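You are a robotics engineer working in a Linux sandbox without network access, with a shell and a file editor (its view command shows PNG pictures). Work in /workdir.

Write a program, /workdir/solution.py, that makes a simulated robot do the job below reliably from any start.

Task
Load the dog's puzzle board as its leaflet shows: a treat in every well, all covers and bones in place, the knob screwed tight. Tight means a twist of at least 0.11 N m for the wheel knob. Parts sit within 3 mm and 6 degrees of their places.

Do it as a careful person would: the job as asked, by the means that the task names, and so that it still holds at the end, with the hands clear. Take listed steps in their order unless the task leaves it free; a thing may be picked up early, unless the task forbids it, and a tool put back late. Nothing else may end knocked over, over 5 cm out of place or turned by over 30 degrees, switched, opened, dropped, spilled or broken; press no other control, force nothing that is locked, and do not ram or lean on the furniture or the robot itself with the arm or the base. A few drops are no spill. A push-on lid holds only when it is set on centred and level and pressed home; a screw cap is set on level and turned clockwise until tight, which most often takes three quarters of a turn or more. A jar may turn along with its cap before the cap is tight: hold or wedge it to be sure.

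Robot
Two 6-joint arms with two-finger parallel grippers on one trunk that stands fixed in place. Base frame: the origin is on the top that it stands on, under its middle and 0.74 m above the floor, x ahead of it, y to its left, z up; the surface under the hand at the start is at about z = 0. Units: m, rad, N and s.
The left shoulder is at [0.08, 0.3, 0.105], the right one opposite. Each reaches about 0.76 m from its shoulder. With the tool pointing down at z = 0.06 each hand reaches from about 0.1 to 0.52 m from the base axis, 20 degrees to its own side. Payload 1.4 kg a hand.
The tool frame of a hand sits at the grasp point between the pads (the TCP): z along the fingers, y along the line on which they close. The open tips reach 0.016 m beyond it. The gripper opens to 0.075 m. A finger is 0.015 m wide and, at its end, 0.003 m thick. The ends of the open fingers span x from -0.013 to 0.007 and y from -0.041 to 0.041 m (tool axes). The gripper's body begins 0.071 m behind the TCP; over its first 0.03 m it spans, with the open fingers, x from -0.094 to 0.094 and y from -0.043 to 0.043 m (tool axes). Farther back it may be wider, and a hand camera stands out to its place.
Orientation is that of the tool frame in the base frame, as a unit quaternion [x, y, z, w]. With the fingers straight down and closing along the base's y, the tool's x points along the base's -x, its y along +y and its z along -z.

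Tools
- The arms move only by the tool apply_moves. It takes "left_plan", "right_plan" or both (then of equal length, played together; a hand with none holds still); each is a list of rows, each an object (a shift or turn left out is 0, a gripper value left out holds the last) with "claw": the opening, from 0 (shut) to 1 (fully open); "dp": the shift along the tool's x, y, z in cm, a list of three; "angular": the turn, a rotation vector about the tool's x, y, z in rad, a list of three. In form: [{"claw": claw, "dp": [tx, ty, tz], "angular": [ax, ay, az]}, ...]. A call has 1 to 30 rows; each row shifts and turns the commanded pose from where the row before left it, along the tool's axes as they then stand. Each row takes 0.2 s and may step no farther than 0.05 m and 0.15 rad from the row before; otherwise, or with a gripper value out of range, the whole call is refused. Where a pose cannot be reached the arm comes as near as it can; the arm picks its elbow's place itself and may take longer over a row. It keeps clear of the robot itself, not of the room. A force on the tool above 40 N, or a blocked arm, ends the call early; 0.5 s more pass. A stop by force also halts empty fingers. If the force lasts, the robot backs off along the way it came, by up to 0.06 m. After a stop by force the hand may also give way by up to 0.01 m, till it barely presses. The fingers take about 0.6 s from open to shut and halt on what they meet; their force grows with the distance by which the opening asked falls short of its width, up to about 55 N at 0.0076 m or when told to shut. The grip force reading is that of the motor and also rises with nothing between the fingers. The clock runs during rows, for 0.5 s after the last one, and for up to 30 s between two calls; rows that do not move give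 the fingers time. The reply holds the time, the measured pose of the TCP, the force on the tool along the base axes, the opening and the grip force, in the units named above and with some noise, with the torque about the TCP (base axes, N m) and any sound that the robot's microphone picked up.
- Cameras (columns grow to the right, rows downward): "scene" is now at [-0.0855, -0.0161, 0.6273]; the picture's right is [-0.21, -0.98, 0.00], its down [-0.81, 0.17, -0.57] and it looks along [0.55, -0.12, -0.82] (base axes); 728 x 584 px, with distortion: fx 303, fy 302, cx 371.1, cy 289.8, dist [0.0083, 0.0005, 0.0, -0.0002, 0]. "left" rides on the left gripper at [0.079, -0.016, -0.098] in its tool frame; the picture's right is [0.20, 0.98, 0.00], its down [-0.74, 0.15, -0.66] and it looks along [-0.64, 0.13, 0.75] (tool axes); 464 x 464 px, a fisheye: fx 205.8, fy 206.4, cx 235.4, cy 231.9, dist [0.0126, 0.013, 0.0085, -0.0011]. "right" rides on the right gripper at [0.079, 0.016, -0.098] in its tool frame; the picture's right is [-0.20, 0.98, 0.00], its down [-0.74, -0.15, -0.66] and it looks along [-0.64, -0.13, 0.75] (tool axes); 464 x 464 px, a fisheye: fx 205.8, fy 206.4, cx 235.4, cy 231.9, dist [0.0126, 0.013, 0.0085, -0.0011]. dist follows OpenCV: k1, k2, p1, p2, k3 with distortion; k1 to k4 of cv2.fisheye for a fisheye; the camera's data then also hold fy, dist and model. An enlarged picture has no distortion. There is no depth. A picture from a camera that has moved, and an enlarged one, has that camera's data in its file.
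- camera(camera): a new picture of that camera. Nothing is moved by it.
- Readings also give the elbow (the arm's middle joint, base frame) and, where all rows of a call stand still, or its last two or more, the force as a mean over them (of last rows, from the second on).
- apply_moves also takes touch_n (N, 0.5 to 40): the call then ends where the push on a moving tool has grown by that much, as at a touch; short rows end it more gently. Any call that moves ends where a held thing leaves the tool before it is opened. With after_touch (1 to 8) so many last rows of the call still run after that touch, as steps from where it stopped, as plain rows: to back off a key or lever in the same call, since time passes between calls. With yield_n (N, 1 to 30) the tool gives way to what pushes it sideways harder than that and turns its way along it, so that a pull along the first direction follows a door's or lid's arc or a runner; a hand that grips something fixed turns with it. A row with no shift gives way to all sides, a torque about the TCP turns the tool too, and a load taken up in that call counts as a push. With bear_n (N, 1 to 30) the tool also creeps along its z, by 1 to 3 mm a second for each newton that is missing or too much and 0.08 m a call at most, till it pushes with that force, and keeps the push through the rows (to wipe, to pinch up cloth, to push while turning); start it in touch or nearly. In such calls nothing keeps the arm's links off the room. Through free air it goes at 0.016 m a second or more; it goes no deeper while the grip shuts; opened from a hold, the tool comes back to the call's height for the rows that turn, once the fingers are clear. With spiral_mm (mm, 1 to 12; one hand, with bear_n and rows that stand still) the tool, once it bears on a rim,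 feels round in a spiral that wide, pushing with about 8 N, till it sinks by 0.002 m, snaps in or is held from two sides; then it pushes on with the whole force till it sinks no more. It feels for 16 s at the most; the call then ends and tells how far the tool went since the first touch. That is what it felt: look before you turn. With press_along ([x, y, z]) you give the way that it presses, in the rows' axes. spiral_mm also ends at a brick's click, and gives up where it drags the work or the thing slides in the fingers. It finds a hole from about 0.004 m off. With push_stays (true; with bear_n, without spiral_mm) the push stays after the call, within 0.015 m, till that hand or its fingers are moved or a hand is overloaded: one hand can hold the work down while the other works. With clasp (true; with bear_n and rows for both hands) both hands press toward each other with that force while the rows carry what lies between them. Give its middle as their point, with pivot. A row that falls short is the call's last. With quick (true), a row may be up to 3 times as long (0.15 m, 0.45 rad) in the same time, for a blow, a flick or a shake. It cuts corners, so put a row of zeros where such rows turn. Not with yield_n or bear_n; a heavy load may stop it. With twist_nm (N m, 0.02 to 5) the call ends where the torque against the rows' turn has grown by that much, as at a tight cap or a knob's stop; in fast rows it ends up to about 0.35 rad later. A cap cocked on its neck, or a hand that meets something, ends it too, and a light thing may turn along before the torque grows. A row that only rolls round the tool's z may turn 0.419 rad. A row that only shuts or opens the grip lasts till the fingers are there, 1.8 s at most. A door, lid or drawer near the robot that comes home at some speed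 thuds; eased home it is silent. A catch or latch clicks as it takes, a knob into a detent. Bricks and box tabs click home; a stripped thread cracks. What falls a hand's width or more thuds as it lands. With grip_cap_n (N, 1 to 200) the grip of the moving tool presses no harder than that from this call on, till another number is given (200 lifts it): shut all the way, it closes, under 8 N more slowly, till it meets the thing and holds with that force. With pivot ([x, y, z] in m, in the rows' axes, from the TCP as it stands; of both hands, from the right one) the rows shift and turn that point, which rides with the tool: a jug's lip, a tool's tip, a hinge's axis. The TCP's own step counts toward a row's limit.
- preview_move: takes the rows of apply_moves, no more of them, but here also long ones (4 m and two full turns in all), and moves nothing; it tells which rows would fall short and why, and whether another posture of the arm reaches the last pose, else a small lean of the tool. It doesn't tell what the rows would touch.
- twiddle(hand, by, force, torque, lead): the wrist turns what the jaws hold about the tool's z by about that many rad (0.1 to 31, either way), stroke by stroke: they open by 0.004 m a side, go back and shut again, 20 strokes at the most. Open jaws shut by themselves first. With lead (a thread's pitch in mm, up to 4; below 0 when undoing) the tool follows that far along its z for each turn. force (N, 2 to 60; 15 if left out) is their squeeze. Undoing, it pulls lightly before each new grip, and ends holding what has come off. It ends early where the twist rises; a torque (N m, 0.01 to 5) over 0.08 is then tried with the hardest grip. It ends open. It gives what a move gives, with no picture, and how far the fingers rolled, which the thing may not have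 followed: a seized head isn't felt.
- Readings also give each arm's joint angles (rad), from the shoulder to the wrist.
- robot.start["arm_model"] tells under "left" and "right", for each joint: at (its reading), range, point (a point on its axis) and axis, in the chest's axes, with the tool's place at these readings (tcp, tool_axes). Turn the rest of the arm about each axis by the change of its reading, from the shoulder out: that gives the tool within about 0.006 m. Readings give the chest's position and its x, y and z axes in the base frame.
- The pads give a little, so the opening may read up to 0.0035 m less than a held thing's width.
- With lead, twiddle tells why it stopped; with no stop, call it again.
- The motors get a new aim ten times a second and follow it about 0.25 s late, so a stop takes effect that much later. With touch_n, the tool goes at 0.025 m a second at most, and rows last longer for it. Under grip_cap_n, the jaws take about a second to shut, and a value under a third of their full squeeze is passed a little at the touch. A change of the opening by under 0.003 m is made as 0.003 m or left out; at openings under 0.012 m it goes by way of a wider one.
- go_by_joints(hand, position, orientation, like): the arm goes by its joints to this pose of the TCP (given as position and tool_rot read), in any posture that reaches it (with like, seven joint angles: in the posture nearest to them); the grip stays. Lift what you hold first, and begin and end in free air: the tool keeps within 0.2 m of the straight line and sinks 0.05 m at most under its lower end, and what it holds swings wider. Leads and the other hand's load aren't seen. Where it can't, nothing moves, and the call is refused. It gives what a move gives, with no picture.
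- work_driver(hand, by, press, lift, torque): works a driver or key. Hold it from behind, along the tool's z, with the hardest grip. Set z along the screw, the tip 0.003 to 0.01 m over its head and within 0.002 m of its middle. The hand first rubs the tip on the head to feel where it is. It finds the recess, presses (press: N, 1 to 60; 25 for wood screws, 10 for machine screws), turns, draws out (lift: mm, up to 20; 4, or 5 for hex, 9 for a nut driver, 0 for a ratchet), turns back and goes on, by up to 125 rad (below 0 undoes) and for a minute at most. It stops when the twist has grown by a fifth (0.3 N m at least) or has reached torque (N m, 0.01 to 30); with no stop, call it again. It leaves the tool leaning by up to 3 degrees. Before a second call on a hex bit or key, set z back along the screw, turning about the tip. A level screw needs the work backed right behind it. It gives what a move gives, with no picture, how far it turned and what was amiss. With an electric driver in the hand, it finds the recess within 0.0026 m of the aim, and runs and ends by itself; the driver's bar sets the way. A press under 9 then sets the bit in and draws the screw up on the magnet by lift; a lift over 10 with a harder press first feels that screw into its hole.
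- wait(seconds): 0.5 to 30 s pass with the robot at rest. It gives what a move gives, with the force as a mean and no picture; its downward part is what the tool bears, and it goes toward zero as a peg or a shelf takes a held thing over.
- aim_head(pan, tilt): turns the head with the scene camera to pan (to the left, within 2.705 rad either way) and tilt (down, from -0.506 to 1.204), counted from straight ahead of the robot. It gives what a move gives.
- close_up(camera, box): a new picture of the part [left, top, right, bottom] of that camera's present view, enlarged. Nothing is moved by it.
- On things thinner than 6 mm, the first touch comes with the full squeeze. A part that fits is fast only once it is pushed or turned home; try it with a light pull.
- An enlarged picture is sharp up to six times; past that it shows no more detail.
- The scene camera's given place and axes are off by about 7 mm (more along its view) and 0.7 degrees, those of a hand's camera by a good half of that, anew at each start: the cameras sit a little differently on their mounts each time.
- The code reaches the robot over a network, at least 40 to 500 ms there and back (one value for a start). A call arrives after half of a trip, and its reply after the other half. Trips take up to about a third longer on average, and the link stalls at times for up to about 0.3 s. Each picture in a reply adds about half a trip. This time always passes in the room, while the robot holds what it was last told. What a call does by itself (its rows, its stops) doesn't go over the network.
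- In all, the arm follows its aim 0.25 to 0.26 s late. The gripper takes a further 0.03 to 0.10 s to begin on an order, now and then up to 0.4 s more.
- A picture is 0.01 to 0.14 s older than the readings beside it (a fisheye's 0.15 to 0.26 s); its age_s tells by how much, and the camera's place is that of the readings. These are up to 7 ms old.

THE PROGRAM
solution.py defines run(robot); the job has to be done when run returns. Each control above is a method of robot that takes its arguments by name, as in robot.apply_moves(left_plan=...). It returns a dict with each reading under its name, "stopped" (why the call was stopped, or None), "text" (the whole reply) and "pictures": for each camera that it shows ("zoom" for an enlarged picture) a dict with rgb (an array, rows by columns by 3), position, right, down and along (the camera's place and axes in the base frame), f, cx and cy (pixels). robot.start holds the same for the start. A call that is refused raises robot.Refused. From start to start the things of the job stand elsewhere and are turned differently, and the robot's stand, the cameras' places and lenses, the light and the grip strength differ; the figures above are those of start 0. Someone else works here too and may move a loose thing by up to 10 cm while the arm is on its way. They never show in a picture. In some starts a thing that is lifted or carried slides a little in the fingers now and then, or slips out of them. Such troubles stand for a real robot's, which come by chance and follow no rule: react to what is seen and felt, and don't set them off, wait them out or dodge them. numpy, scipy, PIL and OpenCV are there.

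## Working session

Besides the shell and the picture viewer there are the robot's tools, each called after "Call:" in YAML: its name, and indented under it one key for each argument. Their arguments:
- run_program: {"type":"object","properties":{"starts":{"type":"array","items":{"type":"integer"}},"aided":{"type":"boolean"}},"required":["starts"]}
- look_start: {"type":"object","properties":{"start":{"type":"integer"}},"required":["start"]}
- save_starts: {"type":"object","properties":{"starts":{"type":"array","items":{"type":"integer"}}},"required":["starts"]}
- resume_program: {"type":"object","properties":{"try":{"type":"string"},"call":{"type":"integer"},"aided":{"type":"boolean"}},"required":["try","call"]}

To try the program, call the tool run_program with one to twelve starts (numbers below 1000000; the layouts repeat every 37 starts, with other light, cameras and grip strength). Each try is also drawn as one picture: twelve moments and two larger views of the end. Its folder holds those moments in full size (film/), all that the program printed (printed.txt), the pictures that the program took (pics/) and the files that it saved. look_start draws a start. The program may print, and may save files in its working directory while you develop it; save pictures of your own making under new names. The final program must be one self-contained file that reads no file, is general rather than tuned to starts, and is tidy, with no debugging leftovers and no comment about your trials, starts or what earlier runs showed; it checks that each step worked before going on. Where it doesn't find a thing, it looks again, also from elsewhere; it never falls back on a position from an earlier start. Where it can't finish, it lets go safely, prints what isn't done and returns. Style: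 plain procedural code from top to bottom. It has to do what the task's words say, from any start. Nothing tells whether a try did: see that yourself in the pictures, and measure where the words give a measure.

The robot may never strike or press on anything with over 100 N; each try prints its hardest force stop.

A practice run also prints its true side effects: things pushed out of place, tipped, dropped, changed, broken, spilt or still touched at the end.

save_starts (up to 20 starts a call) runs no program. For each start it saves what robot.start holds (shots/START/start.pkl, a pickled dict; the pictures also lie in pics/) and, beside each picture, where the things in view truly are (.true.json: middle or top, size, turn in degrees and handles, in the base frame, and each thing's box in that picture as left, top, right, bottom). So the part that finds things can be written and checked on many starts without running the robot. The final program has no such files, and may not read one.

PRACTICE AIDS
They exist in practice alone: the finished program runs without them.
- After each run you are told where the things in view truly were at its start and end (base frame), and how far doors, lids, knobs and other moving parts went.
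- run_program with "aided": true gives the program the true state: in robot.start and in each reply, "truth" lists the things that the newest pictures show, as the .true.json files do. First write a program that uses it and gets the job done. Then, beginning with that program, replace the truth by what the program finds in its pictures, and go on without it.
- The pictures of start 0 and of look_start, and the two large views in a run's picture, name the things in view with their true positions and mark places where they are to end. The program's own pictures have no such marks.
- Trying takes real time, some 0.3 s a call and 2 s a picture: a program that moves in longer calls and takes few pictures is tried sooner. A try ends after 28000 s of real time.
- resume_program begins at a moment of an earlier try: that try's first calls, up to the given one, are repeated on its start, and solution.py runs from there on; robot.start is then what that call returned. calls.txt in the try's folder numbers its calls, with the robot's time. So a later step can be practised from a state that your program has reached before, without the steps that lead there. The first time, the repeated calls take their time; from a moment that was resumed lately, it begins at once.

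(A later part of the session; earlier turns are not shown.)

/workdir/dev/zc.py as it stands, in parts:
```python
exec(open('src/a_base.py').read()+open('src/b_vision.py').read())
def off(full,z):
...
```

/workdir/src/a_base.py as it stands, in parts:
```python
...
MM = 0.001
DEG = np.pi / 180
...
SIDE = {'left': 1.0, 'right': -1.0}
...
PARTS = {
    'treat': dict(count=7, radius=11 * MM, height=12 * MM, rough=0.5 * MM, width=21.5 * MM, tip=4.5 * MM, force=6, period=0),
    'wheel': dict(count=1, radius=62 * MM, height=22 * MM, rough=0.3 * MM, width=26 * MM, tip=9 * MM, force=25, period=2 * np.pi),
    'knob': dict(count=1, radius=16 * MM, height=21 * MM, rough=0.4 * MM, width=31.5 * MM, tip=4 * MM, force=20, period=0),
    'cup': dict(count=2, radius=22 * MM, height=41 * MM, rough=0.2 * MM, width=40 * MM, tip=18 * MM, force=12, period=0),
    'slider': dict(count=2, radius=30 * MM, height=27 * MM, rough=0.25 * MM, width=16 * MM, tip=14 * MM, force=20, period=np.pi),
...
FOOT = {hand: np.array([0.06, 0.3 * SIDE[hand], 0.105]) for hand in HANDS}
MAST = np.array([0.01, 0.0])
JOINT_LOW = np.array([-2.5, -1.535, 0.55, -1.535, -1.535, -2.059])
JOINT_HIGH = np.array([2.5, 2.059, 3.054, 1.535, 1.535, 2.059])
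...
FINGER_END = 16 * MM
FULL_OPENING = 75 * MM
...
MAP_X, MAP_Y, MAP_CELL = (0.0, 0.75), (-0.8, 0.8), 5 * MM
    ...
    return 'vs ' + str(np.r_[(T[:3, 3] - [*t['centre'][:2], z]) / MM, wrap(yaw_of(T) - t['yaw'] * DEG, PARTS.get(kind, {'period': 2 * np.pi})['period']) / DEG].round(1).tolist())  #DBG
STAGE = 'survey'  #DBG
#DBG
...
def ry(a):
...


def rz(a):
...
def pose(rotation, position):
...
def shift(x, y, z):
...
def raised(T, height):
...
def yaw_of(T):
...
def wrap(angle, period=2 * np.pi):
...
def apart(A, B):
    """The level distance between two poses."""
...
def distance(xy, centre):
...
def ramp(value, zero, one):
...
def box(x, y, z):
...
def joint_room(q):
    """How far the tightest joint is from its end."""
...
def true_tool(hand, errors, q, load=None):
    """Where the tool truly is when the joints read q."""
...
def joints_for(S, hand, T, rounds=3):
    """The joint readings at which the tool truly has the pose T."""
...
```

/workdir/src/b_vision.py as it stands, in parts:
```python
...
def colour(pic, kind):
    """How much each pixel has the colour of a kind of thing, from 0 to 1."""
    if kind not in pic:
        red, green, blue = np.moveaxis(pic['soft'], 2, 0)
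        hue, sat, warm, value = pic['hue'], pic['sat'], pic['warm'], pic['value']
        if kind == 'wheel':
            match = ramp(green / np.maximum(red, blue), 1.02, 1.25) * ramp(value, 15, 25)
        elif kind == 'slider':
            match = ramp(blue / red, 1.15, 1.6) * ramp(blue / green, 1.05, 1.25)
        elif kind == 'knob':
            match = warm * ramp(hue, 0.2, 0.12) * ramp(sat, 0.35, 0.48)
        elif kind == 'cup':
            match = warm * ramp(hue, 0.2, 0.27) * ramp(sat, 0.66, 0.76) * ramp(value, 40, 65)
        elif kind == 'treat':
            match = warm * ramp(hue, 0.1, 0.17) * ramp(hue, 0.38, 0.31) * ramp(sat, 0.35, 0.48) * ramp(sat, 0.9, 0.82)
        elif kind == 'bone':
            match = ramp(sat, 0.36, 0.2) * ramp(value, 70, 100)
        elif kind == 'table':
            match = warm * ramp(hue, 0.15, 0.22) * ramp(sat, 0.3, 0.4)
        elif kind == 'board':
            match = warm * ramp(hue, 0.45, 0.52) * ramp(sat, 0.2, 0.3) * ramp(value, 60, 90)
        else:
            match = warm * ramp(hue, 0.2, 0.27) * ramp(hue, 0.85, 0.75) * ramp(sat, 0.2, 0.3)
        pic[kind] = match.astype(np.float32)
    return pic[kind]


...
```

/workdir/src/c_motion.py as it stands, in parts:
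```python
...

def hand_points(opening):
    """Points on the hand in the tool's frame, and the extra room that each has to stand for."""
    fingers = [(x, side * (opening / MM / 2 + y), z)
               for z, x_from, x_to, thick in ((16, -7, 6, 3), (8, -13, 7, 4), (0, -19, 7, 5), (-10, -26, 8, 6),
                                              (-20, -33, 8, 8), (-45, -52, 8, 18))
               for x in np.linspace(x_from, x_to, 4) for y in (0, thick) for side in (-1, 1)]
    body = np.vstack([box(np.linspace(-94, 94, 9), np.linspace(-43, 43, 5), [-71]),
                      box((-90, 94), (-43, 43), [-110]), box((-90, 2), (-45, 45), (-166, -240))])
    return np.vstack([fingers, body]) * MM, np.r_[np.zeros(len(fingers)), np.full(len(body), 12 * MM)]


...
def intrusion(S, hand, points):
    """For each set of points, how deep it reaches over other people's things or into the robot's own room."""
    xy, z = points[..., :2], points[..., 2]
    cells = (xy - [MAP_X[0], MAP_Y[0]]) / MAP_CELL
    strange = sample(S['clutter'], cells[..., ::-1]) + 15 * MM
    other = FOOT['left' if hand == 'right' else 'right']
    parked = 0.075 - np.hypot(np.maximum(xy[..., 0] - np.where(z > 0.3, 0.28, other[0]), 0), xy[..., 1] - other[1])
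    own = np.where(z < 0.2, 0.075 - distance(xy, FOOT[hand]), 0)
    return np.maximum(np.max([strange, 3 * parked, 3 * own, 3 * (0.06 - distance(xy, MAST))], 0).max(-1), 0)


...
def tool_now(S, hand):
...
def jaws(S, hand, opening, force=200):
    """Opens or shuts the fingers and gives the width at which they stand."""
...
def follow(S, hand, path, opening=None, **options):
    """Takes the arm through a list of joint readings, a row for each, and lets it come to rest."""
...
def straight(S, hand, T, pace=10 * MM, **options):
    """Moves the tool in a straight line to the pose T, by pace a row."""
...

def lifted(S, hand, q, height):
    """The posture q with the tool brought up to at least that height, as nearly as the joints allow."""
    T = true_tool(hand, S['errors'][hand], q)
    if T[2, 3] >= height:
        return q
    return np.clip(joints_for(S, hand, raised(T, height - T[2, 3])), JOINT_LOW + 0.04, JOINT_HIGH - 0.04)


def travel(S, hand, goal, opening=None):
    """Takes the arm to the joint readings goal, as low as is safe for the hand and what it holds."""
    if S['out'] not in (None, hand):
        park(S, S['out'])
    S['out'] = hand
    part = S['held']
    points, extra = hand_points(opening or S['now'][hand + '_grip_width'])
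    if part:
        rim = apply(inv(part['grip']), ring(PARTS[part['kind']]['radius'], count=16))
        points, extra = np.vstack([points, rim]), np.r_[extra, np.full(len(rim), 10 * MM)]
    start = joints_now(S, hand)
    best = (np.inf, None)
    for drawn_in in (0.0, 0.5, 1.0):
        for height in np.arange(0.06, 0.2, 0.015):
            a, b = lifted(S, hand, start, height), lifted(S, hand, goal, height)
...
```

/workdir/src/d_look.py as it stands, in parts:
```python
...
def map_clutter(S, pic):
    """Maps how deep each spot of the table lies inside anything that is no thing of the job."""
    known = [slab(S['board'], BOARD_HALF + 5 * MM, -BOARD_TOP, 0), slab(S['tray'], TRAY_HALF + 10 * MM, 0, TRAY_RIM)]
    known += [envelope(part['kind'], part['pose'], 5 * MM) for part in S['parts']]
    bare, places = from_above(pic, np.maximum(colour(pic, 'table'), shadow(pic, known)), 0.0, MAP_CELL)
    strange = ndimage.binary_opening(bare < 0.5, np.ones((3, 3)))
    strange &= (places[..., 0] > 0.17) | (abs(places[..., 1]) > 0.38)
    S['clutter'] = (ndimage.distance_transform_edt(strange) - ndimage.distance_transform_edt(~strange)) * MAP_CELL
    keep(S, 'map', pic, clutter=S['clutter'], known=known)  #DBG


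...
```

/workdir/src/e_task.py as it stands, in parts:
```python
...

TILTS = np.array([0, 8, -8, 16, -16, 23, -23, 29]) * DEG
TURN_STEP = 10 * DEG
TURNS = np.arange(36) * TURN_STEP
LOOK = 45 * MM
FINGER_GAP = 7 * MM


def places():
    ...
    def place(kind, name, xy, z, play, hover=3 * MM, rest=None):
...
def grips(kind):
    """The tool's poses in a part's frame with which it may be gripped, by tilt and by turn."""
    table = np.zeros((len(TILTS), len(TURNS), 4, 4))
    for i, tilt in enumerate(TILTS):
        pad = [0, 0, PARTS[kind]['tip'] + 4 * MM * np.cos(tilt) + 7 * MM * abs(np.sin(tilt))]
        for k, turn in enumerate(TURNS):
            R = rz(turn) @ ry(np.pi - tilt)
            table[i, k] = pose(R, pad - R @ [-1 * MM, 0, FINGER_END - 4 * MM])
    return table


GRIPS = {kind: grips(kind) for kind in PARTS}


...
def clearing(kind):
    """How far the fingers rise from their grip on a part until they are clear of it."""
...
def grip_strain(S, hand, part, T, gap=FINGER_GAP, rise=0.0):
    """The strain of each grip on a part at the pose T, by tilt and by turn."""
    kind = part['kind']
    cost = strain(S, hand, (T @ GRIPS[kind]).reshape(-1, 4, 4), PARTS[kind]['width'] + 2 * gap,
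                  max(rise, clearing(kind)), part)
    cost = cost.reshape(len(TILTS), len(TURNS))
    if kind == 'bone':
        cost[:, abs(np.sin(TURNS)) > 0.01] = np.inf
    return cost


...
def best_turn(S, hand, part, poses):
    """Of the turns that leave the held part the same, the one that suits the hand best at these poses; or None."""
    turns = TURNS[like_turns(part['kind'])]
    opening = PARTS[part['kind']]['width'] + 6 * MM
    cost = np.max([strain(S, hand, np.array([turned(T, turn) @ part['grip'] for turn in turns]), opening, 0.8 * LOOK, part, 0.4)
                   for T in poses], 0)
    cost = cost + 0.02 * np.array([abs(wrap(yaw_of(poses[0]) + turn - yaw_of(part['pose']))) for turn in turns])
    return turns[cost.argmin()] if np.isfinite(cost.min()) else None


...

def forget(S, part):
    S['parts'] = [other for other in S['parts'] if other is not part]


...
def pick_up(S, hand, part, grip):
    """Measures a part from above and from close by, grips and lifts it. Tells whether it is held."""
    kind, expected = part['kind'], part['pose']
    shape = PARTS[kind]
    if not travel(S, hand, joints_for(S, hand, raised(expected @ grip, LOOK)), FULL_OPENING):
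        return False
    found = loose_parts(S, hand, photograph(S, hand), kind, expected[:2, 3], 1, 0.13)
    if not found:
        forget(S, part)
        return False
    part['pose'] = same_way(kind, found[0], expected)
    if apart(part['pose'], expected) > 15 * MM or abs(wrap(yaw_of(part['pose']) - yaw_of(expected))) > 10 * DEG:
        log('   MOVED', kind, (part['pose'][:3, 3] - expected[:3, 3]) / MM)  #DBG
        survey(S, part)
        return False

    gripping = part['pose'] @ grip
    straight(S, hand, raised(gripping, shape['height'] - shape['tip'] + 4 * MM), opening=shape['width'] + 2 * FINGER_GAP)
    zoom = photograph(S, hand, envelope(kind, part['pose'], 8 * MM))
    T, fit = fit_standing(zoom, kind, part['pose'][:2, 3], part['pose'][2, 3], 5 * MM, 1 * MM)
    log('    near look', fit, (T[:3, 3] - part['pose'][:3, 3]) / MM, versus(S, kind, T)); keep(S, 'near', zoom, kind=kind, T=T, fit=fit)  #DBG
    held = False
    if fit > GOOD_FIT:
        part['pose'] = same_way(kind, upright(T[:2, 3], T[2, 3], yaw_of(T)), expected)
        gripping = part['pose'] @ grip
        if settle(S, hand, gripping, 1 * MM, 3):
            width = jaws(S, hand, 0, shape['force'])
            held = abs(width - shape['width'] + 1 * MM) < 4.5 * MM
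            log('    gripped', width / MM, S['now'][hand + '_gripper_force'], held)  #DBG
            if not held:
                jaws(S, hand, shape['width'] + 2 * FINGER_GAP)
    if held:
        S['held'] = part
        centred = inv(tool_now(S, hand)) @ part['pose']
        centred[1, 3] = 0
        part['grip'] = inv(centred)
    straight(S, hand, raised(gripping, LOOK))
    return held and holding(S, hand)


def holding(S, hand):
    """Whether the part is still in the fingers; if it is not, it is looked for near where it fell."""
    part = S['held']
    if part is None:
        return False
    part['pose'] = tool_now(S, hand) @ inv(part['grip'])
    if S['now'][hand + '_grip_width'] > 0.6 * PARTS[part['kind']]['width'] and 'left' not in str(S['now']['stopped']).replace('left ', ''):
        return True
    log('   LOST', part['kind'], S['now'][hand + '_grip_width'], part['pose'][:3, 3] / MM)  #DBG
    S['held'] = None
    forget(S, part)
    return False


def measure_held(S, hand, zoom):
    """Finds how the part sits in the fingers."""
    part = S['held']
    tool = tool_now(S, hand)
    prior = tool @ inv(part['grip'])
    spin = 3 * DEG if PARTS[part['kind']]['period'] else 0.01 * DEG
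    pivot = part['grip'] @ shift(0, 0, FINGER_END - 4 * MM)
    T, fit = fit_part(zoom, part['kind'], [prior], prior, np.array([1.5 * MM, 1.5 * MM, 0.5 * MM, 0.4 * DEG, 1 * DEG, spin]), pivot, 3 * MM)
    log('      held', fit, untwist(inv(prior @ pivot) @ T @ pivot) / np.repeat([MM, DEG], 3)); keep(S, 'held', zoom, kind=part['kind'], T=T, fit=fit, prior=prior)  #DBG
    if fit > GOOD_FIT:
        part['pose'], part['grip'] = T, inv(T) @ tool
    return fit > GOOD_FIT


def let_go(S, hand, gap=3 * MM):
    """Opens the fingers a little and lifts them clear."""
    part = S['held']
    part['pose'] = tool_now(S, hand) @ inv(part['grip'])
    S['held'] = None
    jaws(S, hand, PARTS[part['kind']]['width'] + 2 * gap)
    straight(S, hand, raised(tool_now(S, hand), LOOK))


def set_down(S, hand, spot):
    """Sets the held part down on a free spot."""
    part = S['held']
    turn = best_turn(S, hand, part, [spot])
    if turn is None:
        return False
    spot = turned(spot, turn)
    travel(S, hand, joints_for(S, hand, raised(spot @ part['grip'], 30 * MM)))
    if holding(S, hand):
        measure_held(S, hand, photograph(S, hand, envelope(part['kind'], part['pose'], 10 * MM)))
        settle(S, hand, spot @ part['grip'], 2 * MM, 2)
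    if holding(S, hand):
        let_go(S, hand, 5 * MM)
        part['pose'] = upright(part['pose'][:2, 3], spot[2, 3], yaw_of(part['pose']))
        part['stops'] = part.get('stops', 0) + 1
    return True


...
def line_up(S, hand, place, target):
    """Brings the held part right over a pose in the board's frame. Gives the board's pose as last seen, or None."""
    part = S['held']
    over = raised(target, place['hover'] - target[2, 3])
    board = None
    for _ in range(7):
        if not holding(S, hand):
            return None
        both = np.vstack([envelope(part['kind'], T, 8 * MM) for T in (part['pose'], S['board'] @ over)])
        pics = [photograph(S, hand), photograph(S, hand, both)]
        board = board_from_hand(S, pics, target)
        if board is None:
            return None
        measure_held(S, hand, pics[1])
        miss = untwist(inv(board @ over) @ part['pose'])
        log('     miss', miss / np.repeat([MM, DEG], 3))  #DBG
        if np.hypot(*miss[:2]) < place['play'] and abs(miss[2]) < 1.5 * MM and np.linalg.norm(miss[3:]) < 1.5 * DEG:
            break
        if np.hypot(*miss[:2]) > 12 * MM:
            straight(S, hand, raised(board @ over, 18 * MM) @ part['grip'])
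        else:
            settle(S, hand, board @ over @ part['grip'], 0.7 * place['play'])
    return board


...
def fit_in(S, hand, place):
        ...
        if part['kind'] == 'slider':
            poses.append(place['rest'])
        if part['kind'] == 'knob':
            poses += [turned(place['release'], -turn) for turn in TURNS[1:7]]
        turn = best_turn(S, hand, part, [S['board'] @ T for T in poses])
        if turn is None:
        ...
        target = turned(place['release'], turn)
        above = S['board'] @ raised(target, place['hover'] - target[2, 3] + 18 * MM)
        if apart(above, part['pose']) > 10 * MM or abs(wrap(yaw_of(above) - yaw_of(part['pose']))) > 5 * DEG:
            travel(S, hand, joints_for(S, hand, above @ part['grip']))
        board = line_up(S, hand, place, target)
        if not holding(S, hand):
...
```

View /tmp/a.png

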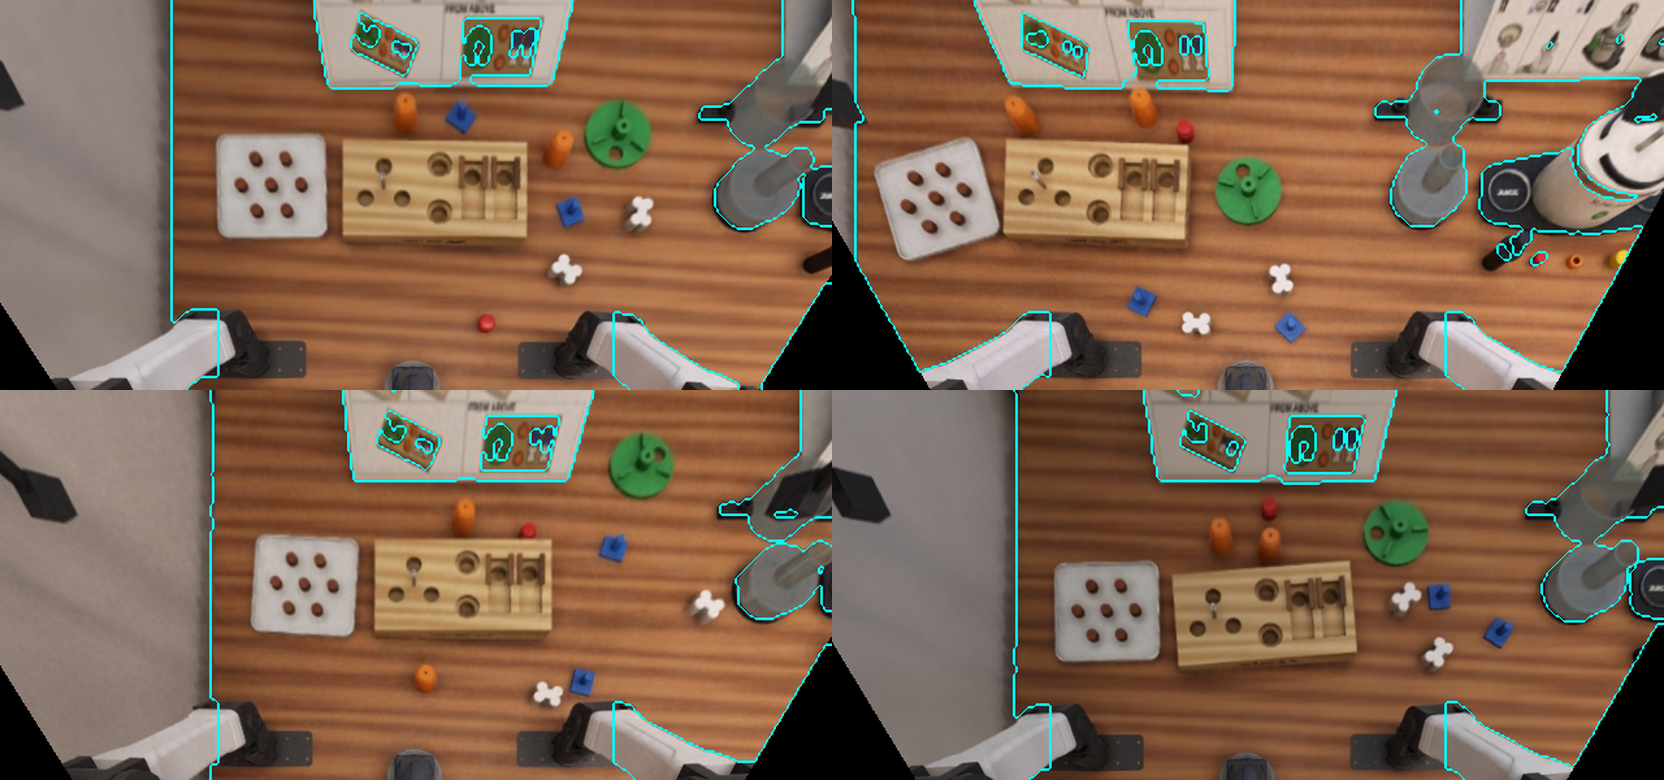

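```bash
cd /workdir; python - <<'E'
c=open('src/c_motion.py').read()
c=c.replace("def hand_points(opening):","def hand_points(hand, opening):").replace("hand_points(opening)\n","hand_points(hand, opening)\n").replace("hand_points(opening or","hand_points(hand, opening or")
c=c.replace('''    body = np.vstack([box(np.linspace(-94, 94, 9), np.linspace(-43, 43, 5), [-71]),
                      box((-90, 94), (-43, 43), [-110]), box((-90, 2), (-45, 45), (-166, -240))])
''','''    body = np.vstack([box(np.linspace(-94, 10, 6), np.linspace(-43, 43, 5), [-71]), box([-94], (-43, 43), [-105]),
                      box((40, 62, 79, 95), np.array([-17, 0, 17]) - 16 * SIDE[hand], (-76, -115)),
                      box((-84, -4), (-40, 40), (-166, -240))])
''')
c=c.replace("    own = np.where(z < 0.2, 0.075 - distance(xy, FOOT[hand]), 0)\n    return np.maximum(np.max([strange, 3 * parked, 3 * own, 3 * (0.06 - distance(xy, MAST))], 0).max(-1), 0)",
"    own = 0.065 - distance(xy, FOOT[hand])\n    mast = 0.05 - np.hypot(xy[..., 0] - 0.01 + 0.2 * z, xy[..., 1])\n    return np.maximum(np.max([strange, 3 * parked, 3 * own, 3 * mast], 0).max(-1), 0)")
open('src/c_motion.py','w').write(c)
a=open('src/a_base.py').read()
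a=a.replace("MAST = np.array([0.01, 0.0])\n","")
open('src/a_base.py','w').write(a)
b=open('src/b_vision.py').read()
b=b.replace("match = warm * ramp(hue, 0.15, 0.22) * ramp(sat, 0.3, 0.4)","match = warm * ramp(hue, 0.2, 0.26) * ramp(sat, 0.3, 0.4) * ramp(sat, 0.85, 0.78) * ramp(value, 35, 50)")
open('src/b_vision.py','w').write(b)
d=open('src/d_look.py').read()
d=d.replace("    strange = ndimage.binary_opening(bare < 0.5, np.ones((3, 3)))\n","""    strange = cv2.morphologyEx(np.uint8(bare < 0.5), cv2.MORPH_CLOSE, np.ones((3, 3)))
    strange = cv2.morphologyEx(strange, cv2.MORPH_OPEN, np.ones((3, 3))) > 0
    regions = ndimage.label(~strange)[0]
    strange |= np.bincount(regions.ravel())[regions] * MAP_CELL ** 2 < 0.03
""")
open('src/d_look.py','w').write(d)
e=open('src/e_task.py').read()
e=e.replace("[0, 8, -8, 16, -16, 23, -23, 29]","[0, 8, -8, 16, -16, 23, -23, 29, -29, 35, -35]")
e=e.replace('''        pad = [0, 0, PARTS[kind]['tip'] + 4 * MM * np.cos(tilt) + 7 * MM * abs(np.sin(tilt))]
        for k, turn in enumerate(TURNS):
            R = rz(turn) @ ry(np.pi - tilt)
            table[i, k] = pose(R, pad - R @ [-1 * MM, 0, FINGER_END - 4 * MM])
    return table


GRIPS = {kind: grips(kind) for kind in PARTS}
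''','''        height = PARTS[kind]['tip'] + 4 * MM * np.cos(tilt) + 7 * MM * abs(np.sin(tilt))
        for k, turn in enumerate(TURNS):
            R = rz(turn) @ ry(np.pi - tilt)
            pad = [0, -15 * MM * np.sin(turn) if kind == 'bone' else 0, height]
            table[i, k] = pose(R, pad - R @ PAD)
    return table


GRIPS = {kind: grips(kind) for kind in PARTS}


def grip_width(kind, grip):
    """What the fingers hold; a bone is taken end to end or across the two lobes at one end."""
    return 39 * MM if kind == 'bone' and abs(grip[0, 1]) > 0.7 else PARTS[kind]['width']
''')
e=e.replace("        cost[:, abs(np.sin(TURNS)) > 0.01] = np.inf\n","        cost += np.where(abs(np.sin(2 * TURNS)) > 0.01, np.inf, 1.5 * abs(np.sin(TURNS)))\n")
e=e.replace("FINGER_GAP = 7 * MM\n","FINGER_GAP = 7 * MM\nPAD = np.array([-1 * MM, 0, FINGER_END - 4 * MM])\n")
e=e.replace("part['grip'] @ shift(0, 0, FINGER_END - 4 * MM)","part['grip'] @ shift(*PAD)")
e=e.replace("    opening = PARTS[part['kind']]['width'] + 6 * MM\n","    opening = part['width'] + 6 * MM\n").replace("opening, 0.8 * LOOK, part, 0.4)","opening,\n                          clearing(part['kind']), part, 0.4)")
e=e.replace("    shape = PARTS[kind]\n    if not travel(S, hand, joints_for(S, hand, raised(expected @ grip, LOOK)), FULL_OPENING):","    part['width'] = grip_width(kind, grip)\n    if not travel(S, hand, above(S, hand, expected @ grip, LOOK), FULL_OPENING):")
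e=e.replace("raised(gripping, shape['height'] - shape['tip'] + 4 * MM), opening=shape['width'] +","raised(gripping, clearing(kind)), opening=part['width'] +")
e=e.replace("jaws(S, hand, 0, shape['force'])","jaws(S, hand, 0, PARTS[kind]['force'])").replace("abs(width - shape['width'] + 1 * MM)","abs(width - part['width'] + 1 * MM)").replace("jaws(S, hand, shape['width'] + 2 * FINGER_GAP)","jaws(S, hand, part['width'] + 2 * FINGER_GAP)")
e=e.replace("    straight(S, hand, raised(gripping, LOOK))\n","    withdraw(S, hand, clearing(kind))\n")
e=e.replace("0.6 * PARTS[part['kind']]['width']","0.6 * part['width']").replace("jaws(S, hand, PARTS[part['kind']]['width'] + 2 * gap)\n    straight(S, hand, raised(tool_now(S, hand), LOOK))","jaws(S, hand, part['width'] + 2 * gap)\n    withdraw(S, hand, clearing(part['kind']))")
e=e.replace("travel(S, hand, joints_for(S, hand, raised(spot @ part['grip'], 30 * MM)))","travel(S, hand, above(S, hand, spot @ part['grip'], 25 * MM))")
e=e.replace('''        above = S['board'] @ raised(target, place['hover'] - target[2, 3] + 18 * MM)
        if apart(above, part['pose']) > 10 * MM or abs(wrap(yaw_of(above) - yaw_of(part['pose']))) > 5 * DEG:
            travel(S, hand, joints_for(S, hand, above @ part['grip']))
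''','''        over = S['board'] @ raised(target, place['hover'] - target[2, 3])
        if apart(over, part['pose']) > 10 * MM or abs(wrap(yaw_of(over) - yaw_of(part['pose']))) > 5 * DEG:
            travel(S, hand, above(S, hand, over @ part['grip'], 15 * MM))
''')
e=e.replace("straight(S, hand, raised(board @ over, 18 * MM) @ part['grip'])","travel(S, hand, above(S, hand, board @ over @ part['grip'], 15 * MM))")
e=e.replace("def forget(S, part):",'''def withdraw(S, hand, rise):
    """Lifts the tool straight up by rise, and on to the height from which it looks."""
    tool = tool_now(S, hand)
    path = [joints_for(S, hand, raised(tool, share * rise)) for share in (0.15, 0.4, 0.7, 1.0)]
    path = list(np.clip(path, JOINT_LOW, JOINT_HIGH))
    follow(S, hand, path + list(np.linspace(path[-1], above(S, hand, tool, LOOK), 3)[1:]))


def forget(S, part):''')
open('src/e_task.py','w').write(e)
c=open('src/c_motion.py').read()
i=c.index("def lifted("); j=c.index("def travel(")
c=c[:i]+'''def above(S, hand, T, height):
    """The joint readings that put the tool that high over the pose T, leaning outward where they must."""
    T = raised(T, height)
    outward = np.arctan2(*(T[1::-1, 3] - FOOT[hand][1::-1]))
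    postures = []
    for lean in np.arange(0, 40, 3) * DEG:
        R = rz(outward) @ ry(-lean) @ rz(-outward) @ T[:3, :3]
        postures.append(joints_for(S, hand, pose(R, T[:3, 3])))
        if joint_room(postures[-1]) > 0.03:
            break
    return np.clip(max(postures, key=joint_room), JOINT_LOW + 0.02, JOINT_HIGH - 0.02)


def lifted(S, hand, q, height):
    """The posture q with the tool brought up to at least that height."""
    T = true_tool(hand, S['errors'][hand], q)
    return q if T[2, 3] >= height else above(S, hand, T, height - T[2, 3])


'''+c[j:]
open('src/c_motion.py','w').write(c)
E
sed -i "s/^STAGE = 'survey'/STAGE = 'noknob'/" src/a_base.py; python dev/offplan.py | grep -e inf -e '^7' -e '^9' -e '^15' -e '^8'; ./build.sh
```

```text
7 t=l0:0.0 t=l0:0.0 t=l0:0.0 t=l8:1.7 t=l0:0.7 t=l0:3.8>r8:0.8 t=l0:3.8>r8:0.8 w=r29:7.6>l0:0.2 k=r8:0.5 c=r0:0.0 c=r8:0.3 s=r0:0.0 s=r0:0.0 b=r0:0.0 b=r29:6.0 16
8 t=l0:0.0 t=l0:0.0 t=l0:0.0 t=l0:0.5 t=l0:0.5 t=l16:1.8 t=l23:3.8 w=r8:0.3 k=r23:6.9 c=r0:0.0 c=l8:0.3 s=r0:0.0 s=r0:0.0 b=r0:0.0 b=r0:0.0 4
9 t=l0:0.0 t=l0:0.0 t=l0:0.0 t=l8:1.1 t=l0:0.5 t=r16:3.5 t=l0:3.8>r8:0.8 w=r0:0.0 k=r8:0.3 c=r0:0.0 c=l8:0.4 s=r0:0.0 s=r0:0.0 b=r0:0.0 b=r0:0.0 5
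15 t=l0:0.0 t=l0:0.0 t=l0:0.0 t=l0:0.5 t=l0:0.5 t=l8:0.8 t=l8:0.8 w=l0:0.0 k=r0:3.0>l0:0.0 c=l0:0.0 c=l8:1.2 s=l0:0.0 s=r0:0.4 b=l0:0.0 b=l23:2.7 3
1647 solution.py
```

```bash
cd /workdir && ls && wc -l src/* && cat src/a_base.py
```

```text
build.sh
dev
pics
runs
shots
solution.py
src
start0
tools_layout.py
  279 src/a_base.py
  456 src/b_vision.py
  222 src/c_motion.py
  260 src/d_look.py
  430 src/e_task.py
 1647 total
"""Loads the dog's puzzle board in the leaflet's order: treats, wheel, knob, cups, sliders, bones.

The head camera finds the board and the parts. Each arm learns the error of its own readings
by looking at the board. Every part is measured with the hand camera before it is gripped,
again in the fingers above its place, and once more after it has been let go.

Poses are 4 x 4 matrices, lengths are in m. The board's frame lies in the middle of its top,
x from the wheel to the sliders, y the way the sliders are pushed. A part's frame lies in the
middle of its underside.
"""
import cv2
import numpy as np
from scipy import ndimage
from scipy.optimize import least_squares
from scipy.spatial.transform import Rotation
import os, pickle, time  #DBG

MM = 0.001
DEG = np.pi / 180
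HANDS = ('left', 'right')
SIDE = {'left': 1.0, 'right': -1.0}

# The board and the tray.
BOARD_HALF = np.array([165, 85]) * MM
BOARD_TOP = 32 * MM
POST = np.array([-92, 0]) * MM
POST_TOP = 35 * MM
RECESS = 7 * MM
RAIL_TOP = 3.4 * MM
WELL_RADIUS = 15 * MM
WHEEL_WELLS = [POST + 38 * MM * np.array([np.cos(a), np.sin(a)]) for a in (90 * DEG, 210 * DEG, 330 * DEG)]
SEATS = [np.array([8, y]) * MM for y in (42, -42)]
TRACKS = [68 * MM, 126 * MM]
SLIDER_WELLS = [np.array([x, 26 * MM]) for x in TRACKS]
WELLS = [(well, 16 * MM) for well in WHEEL_WELLS] + [(well, 21 * MM) for well in SEATS + SLIDER_WELLS]
TRACK_MOUTH = -27 * MM
TRACK_END = 26.5 * MM
KNOB_ON = 30 * MM
KNOB_HOME = 22 * MM
TRAY_HALF = np.array([100, 95]) * MM
TRAY_FLOOR = 4 * MM
TRAY_RIM = 10 * MM

# The parts. radius and height bound a part, and rough is how far its outline may stray. width is what
# the fingers hold, tip how far above its underside their ends then lie, and force their squeeze.
# period is the turn that leaves it the same (0: round).
PARTS = {
    'treat': dict(count=7, radius=11 * MM, height=12 * MM, rough=0.5 * MM, width=21.5 * MM, tip=4.5 * MM, force=6, period=0),
    'wheel': dict(count=1, radius=62 * MM, height=22 * MM, rough=0.3 * MM, width=26 * MM, tip=9 * MM, force=25, period=2 * np.pi),
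    'knob': dict(count=1, radius=16 * MM, height=21 * MM, rough=0.4 * MM, width=31.5 * MM, tip=4 * MM, force=20, period=0),
    'cup': dict(count=2, radius=22 * MM, height=41 * MM, rough=0.2 * MM, width=40 * MM, tip=18 * MM, force=12, period=0),
    'slider': dict(count=2, radius=30 * MM, height=27 * MM, rough=0.25 * MM, width=16 * MM, tip=14 * MM, force=20, period=np.pi),
    'bone': dict(count=2, radius=28 * MM, height=22 * MM, rough=0.25 * MM, width=50 * MM, tip=11.5 * MM, force=20, period=np.pi),
}

# The least share of a part's outline that has to fit a picture.
GOOD_FIT = 0.5

# The arms.
FOOT = {hand: np.array([0.06, 0.3 * SIDE[hand], 0.105]) for hand in HANDS}
JOINT_LOW = np.array([-2.5, -1.535, 0.55, -1.535, -1.535, -2.059])
JOINT_HIGH = np.array([2.5, 2.059, 3.054, 1.535, 1.535, 2.059])
PARKED = np.array([0.0, -0.6, 1.3, 1.0, 0.0, 0.0])
DRAWN_IN = np.array([0.0, 1.7, 1.44])
WRIST_TO_TCP = np.array([44, 0, 166.3]) * MM
FINGER_END = 16 * MM
FULL_OPENING = 75 * MM

# The part of the table that is searched and mapped.
MAP_X, MAP_Y, MAP_CELL = (0.0, 0.75), (-0.8, 0.8), 5 * MM


class Unfinished(Exception):
    """The job can't be taken any further."""


def log(*words):  #DBG
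    with open('log.txt', 'a') as f, np.printoptions(suppress=True, linewidth=250):  #DBG
        print(*[np.round(w, 2) if isinstance(w, (np.ndarray, float)) else w for w in words], file=f)  #DBG
def keep(S, tag, pic, **more):  #DBG
    raw = dict(pic['raw']); raw['rgb'] = cv2.imencode('.jpg', raw['rgb'], [cv2.IMWRITE_JPEG_QUALITY, 97, cv2.IMWRITE_JPEG_SAMPLING_FACTOR, cv2.IMWRITE_JPEG_SAMPLING_FACTOR_444])[1]  #DBG
    with open('kept.pkl', 'ab') as f: pickle.dump(dict(tag=tag, raw=raw, gains=pic['gains'], pose=pic['pose'], board_pose=pic.get('board_pose'), n=pic['n'], time=S['now']['time_s'], **more), f)  #DBG
    log('        [', tag, pic['n'], ']') if tag in ('held', 'check', 'near', 'spot') and more.get('fit', 1) < 0.65 else None  #DBG
def versus(S, kind, T):  #DBG
    things = [t for t in S['now'].get('truth', []) if t['name'].endswith(kind)]  #DBG
    if not things: return np.r_[T[:3, 3] / MM, yaw_of(T) / DEG].round(1)  #DBG
    t = min(things, key=lambda t: distance(T[:2, 3], t['centre']))  #DBG
    z = BOARD_TOP if kind == 'board' else t['foot_top_z'][0]  #DBG
    return 'vs ' + str(np.r_[(T[:3, 3] - [*t['centre'][:2], z]) / MM, wrap(yaw_of(T) - t['yaw'] * DEG, PARTS.get(kind, {'period': 2 * np.pi})['period']) / DEG].round(1).tolist())  #DBG
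STAGE = 'noknob'  #DBG
#DBG
#DBG
# ---------------------------------------------------------------- geometry

def rx(a):
    c, s = np.cos(a), np.sin(a)
    return np.array([[1, 0, 0], [0, c, -s], [0, s, c]])


def ry(a):
    c, s = np.cos(a), np.sin(a)
    return np.array([[c, 0, s], [0, 1, 0], [-s, 0, c]])


def rz(a):
    c, s = np.cos(a), np.sin(a)
    return np.array([[c, -s, 0], [s, c, 0], [0, 0, 1]])


def pose(rotation, position):
    T = np.eye(4)
    T[:3, :3] = rotation
    T[:3, 3] = position
    return T


def shift(x, y, z):
    return pose(np.eye(3), [x, y, z])


def raised(T, height):
    return shift(0, 0, height) @ T


def upright(xy, z, yaw=0.0):
    return pose(rz(yaw), [xy[0], xy[1], z])


def inv(T):
    return pose(T[:3, :3].T, -T[:3, :3].T @ T[:3, 3])


def apply(T, points):
    return points @ T[:3, :3].T + T[:3, 3]


def local(T, xy):
    """Level places in the frame of an upright pose."""
    return (xy - T[:2, 3]) @ T[:2, :2]


def twist(v):
    """The pose of a shift v[:3] and a rotation vector v[3:]."""
    return pose(cv2.Rodrigues(np.array(v[3:], float))[0], v[:3])


def untwist(T):
    return np.r_[T[:3, 3], Rotation.from_matrix(T[:3, :3]).as_rotvec()]


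def yaw_of(T):
    return np.arctan2(T[1, 0] - T[0, 1], T[0, 0] + T[1, 1])


def lean_of(T):
    return np.arccos(np.clip(T[2, 2], -1, 1))


def wrap(angle, period=2 * np.pi):
    return (angle + period / 2) % period - period / 2 if period else 0.0


def apart(A, B):
    """The level distance between two poses."""
    return float(np.hypot(*(A[:2, 3] - B[:2, 3])))


def distance(xy, centre):
    return np.hypot(xy[..., 0] - centre[0], xy[..., 1] - centre[1])


def ramp(value, zero, one):
    return np.clip((value - zero) / (one - zero), 0, 1)


def ring(radius, z=0.0, centre=(0.0, 0.0), count=48):
    a = np.arange(count) * 2 * np.pi / count
    return np.c_[centre[0] + radius * np.cos(a), centre[1] + radius * np.sin(a), np.full(count, z)]


def box(x, y, z):
    return np.array([[a, b, c] for a in x for b in y for c in z], float)


# ---------------------------------------------------------------- arm model

def links(hand, q, flaws=np.zeros(7)):
    """The joints as (point, axis) and the tool's pose. flaws: small tilts and link length errors."""
    R = rx(flaws[0]) @ ry(flaws[1]) @ rz(q[0])
    p = FOOT[hand] + R @ [0.02, 0, 0]
    joints = [(FOOT[hand], R[:, 2]), (p, R[:, 1])]
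    R = R @ rx(flaws[2]) @ ry(q[1])
    p = p + R @ [0, 0, 0.264 + flaws[3]]
    joints.append((p, R[:, 1]))
    R = R @ rx(flaws[4]) @ ry(q[2])
    p = p + R @ [-0.06, 0, 0.245 + flaws[5]]
    joints.append((p, R[:, 1]))
    R = R @ ry(q[3])
    p = p + R @ [0, 0, 0.074]
    joints.append((p, R[:, 0]))
    R = R @ rx(q[4]) @ ry(flaws[6]) @ rz(q[5])
    joints.append((p, R[:, 2]))
    return joints, pose(R, p + R @ WRIST_TO_TCP)


def forward(hand, q):
    return links(hand, q)[1]


def backward(hand, T):
    """The joint angles of one or many tool poses, elbow up; out of reach gives a straight elbow."""
    R = T[..., :3, :3]
    x, y, z = np.moveaxis(T[..., :3, 3] - R @ WRIST_TO_TCP - FOOT[hand], -1, 0)
    swing = np.arctan2(y, x)
    c, s = np.cos(swing), np.sin(swing)
    beside = c[..., None] * R[..., 1, :] - s[..., None] * R[..., 0, :]
    pitch = np.arctan2(c * R[..., 0, 2] + s * R[..., 1, 2], R[..., 2, 2]) % (2 * np.pi)
    r = np.hypot(x, y) - 0.02 - 0.074 * np.sin(pitch)
    z = z - 0.074 * np.cos(pitch)
    upper, fore = 0.264, np.hypot(0.06, 0.245)
    bend = np.arccos(np.clip((r * r + z * z - upper ** 2 - fore ** 2) / (2 * upper * fore), -1, 1))
    shoulder = np.arctan2(r, z) - np.arctan2(fore * np.sin(bend), upper + fore * np.cos(bend))
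    elbow = bend + np.arctan2(0.06, 0.245)
    return np.stack([swing, shoulder, elbow, pitch - shoulder - elbow,
                     -np.arcsin(np.clip(beside[..., 2], -1, 1)), np.arctan2(beside[..., 0], beside[..., 1])], -1)


def joint_room(q):
    """How far the tightest joint is from its end."""
    return np.minimum(q - JOINT_LOW, JOINT_HIGH - q).min(-1)


# An arm's errors: 6 joint offsets, 4 joint compliances, 7 flaws, 6 for the camera's mount.
ERRORS_MEAN = np.r_[np.zeros(6), np.array([0.02, 0.09, 0.7, 0.7]) * DEG, 0, -0.012, np.zeros(11)]
ERRORS_SPREAD = np.r_[np.array([1.5, 1.0, 1.0, 3, 3, 3]) * DEG, np.array([0.03, 0.06, 0.25, 0.2]) * DEG,
                      0.005, 0.007, 0.004, 0.001, 0.003, 0.0015, 0.003, [0.005] * 3, [0.5 * DEG] * 3]


def loads(hand, q):
    """The torque of the arm's weight on the four joints that bend under it."""
    joints, tool = links(hand, q)
    p = [point for point, _ in joints]
    masses = np.array([1.2, 1.0, 0.85, 0.7])
    centres = np.array([(p[1] + p[2]) / 2, (p[2] + p[3]) / 2, 0.25 * p[3] + 0.75 * p[4],
                        apply(tool, np.array([-0.03, 0, -0.09]))])
    torques = []
    for k, (point, axis) in enumerate(joints[1:5]):
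        arm = masses[k:] @ (centres[k:] - point)
        torques.append(9.8 * (arm[0] * axis[1] - arm[1] * axis[0]))
    return np.array(torques)


def true_tool(hand, errors, q, load=None):
    """Where the tool truly is when the joints read q."""
    bent = q + errors[:6]
    bent[1:5] += errors[6:10] * (loads(hand, q) if load is None else load)
    return links(hand, bent, errors[10:17])[1]


def mount(hand, errors):
    """The hand camera's pose in the tool's frame."""
    s = SIDE[hand]
    along, right = np.array([-0.6427, 0.1336 * s, 0.7544]), np.array([0.2029 * s, 0.9792, 0])
    axes = Rotation.from_matrix(np.c_[right, np.cross(along, right), along]).as_matrix()
    return pose(axes, [0.0785, -0.016 * s, -0.098]) @ twist(errors[17:])


def joints_for(S, hand, T, rounds=3):
    """The joint readings at which the tool truly has the pose T."""
    errors = S['errors'][hand]
    wanted = backward(hand, T)
    q = wanted - errors[:6]
    for _ in range(rounds):
        if q[2] < JOINT_LOW[2] - 0.15:
            break
        q = q + wanted - backward(hand, true_tool(hand, errors, q))
    return q
```

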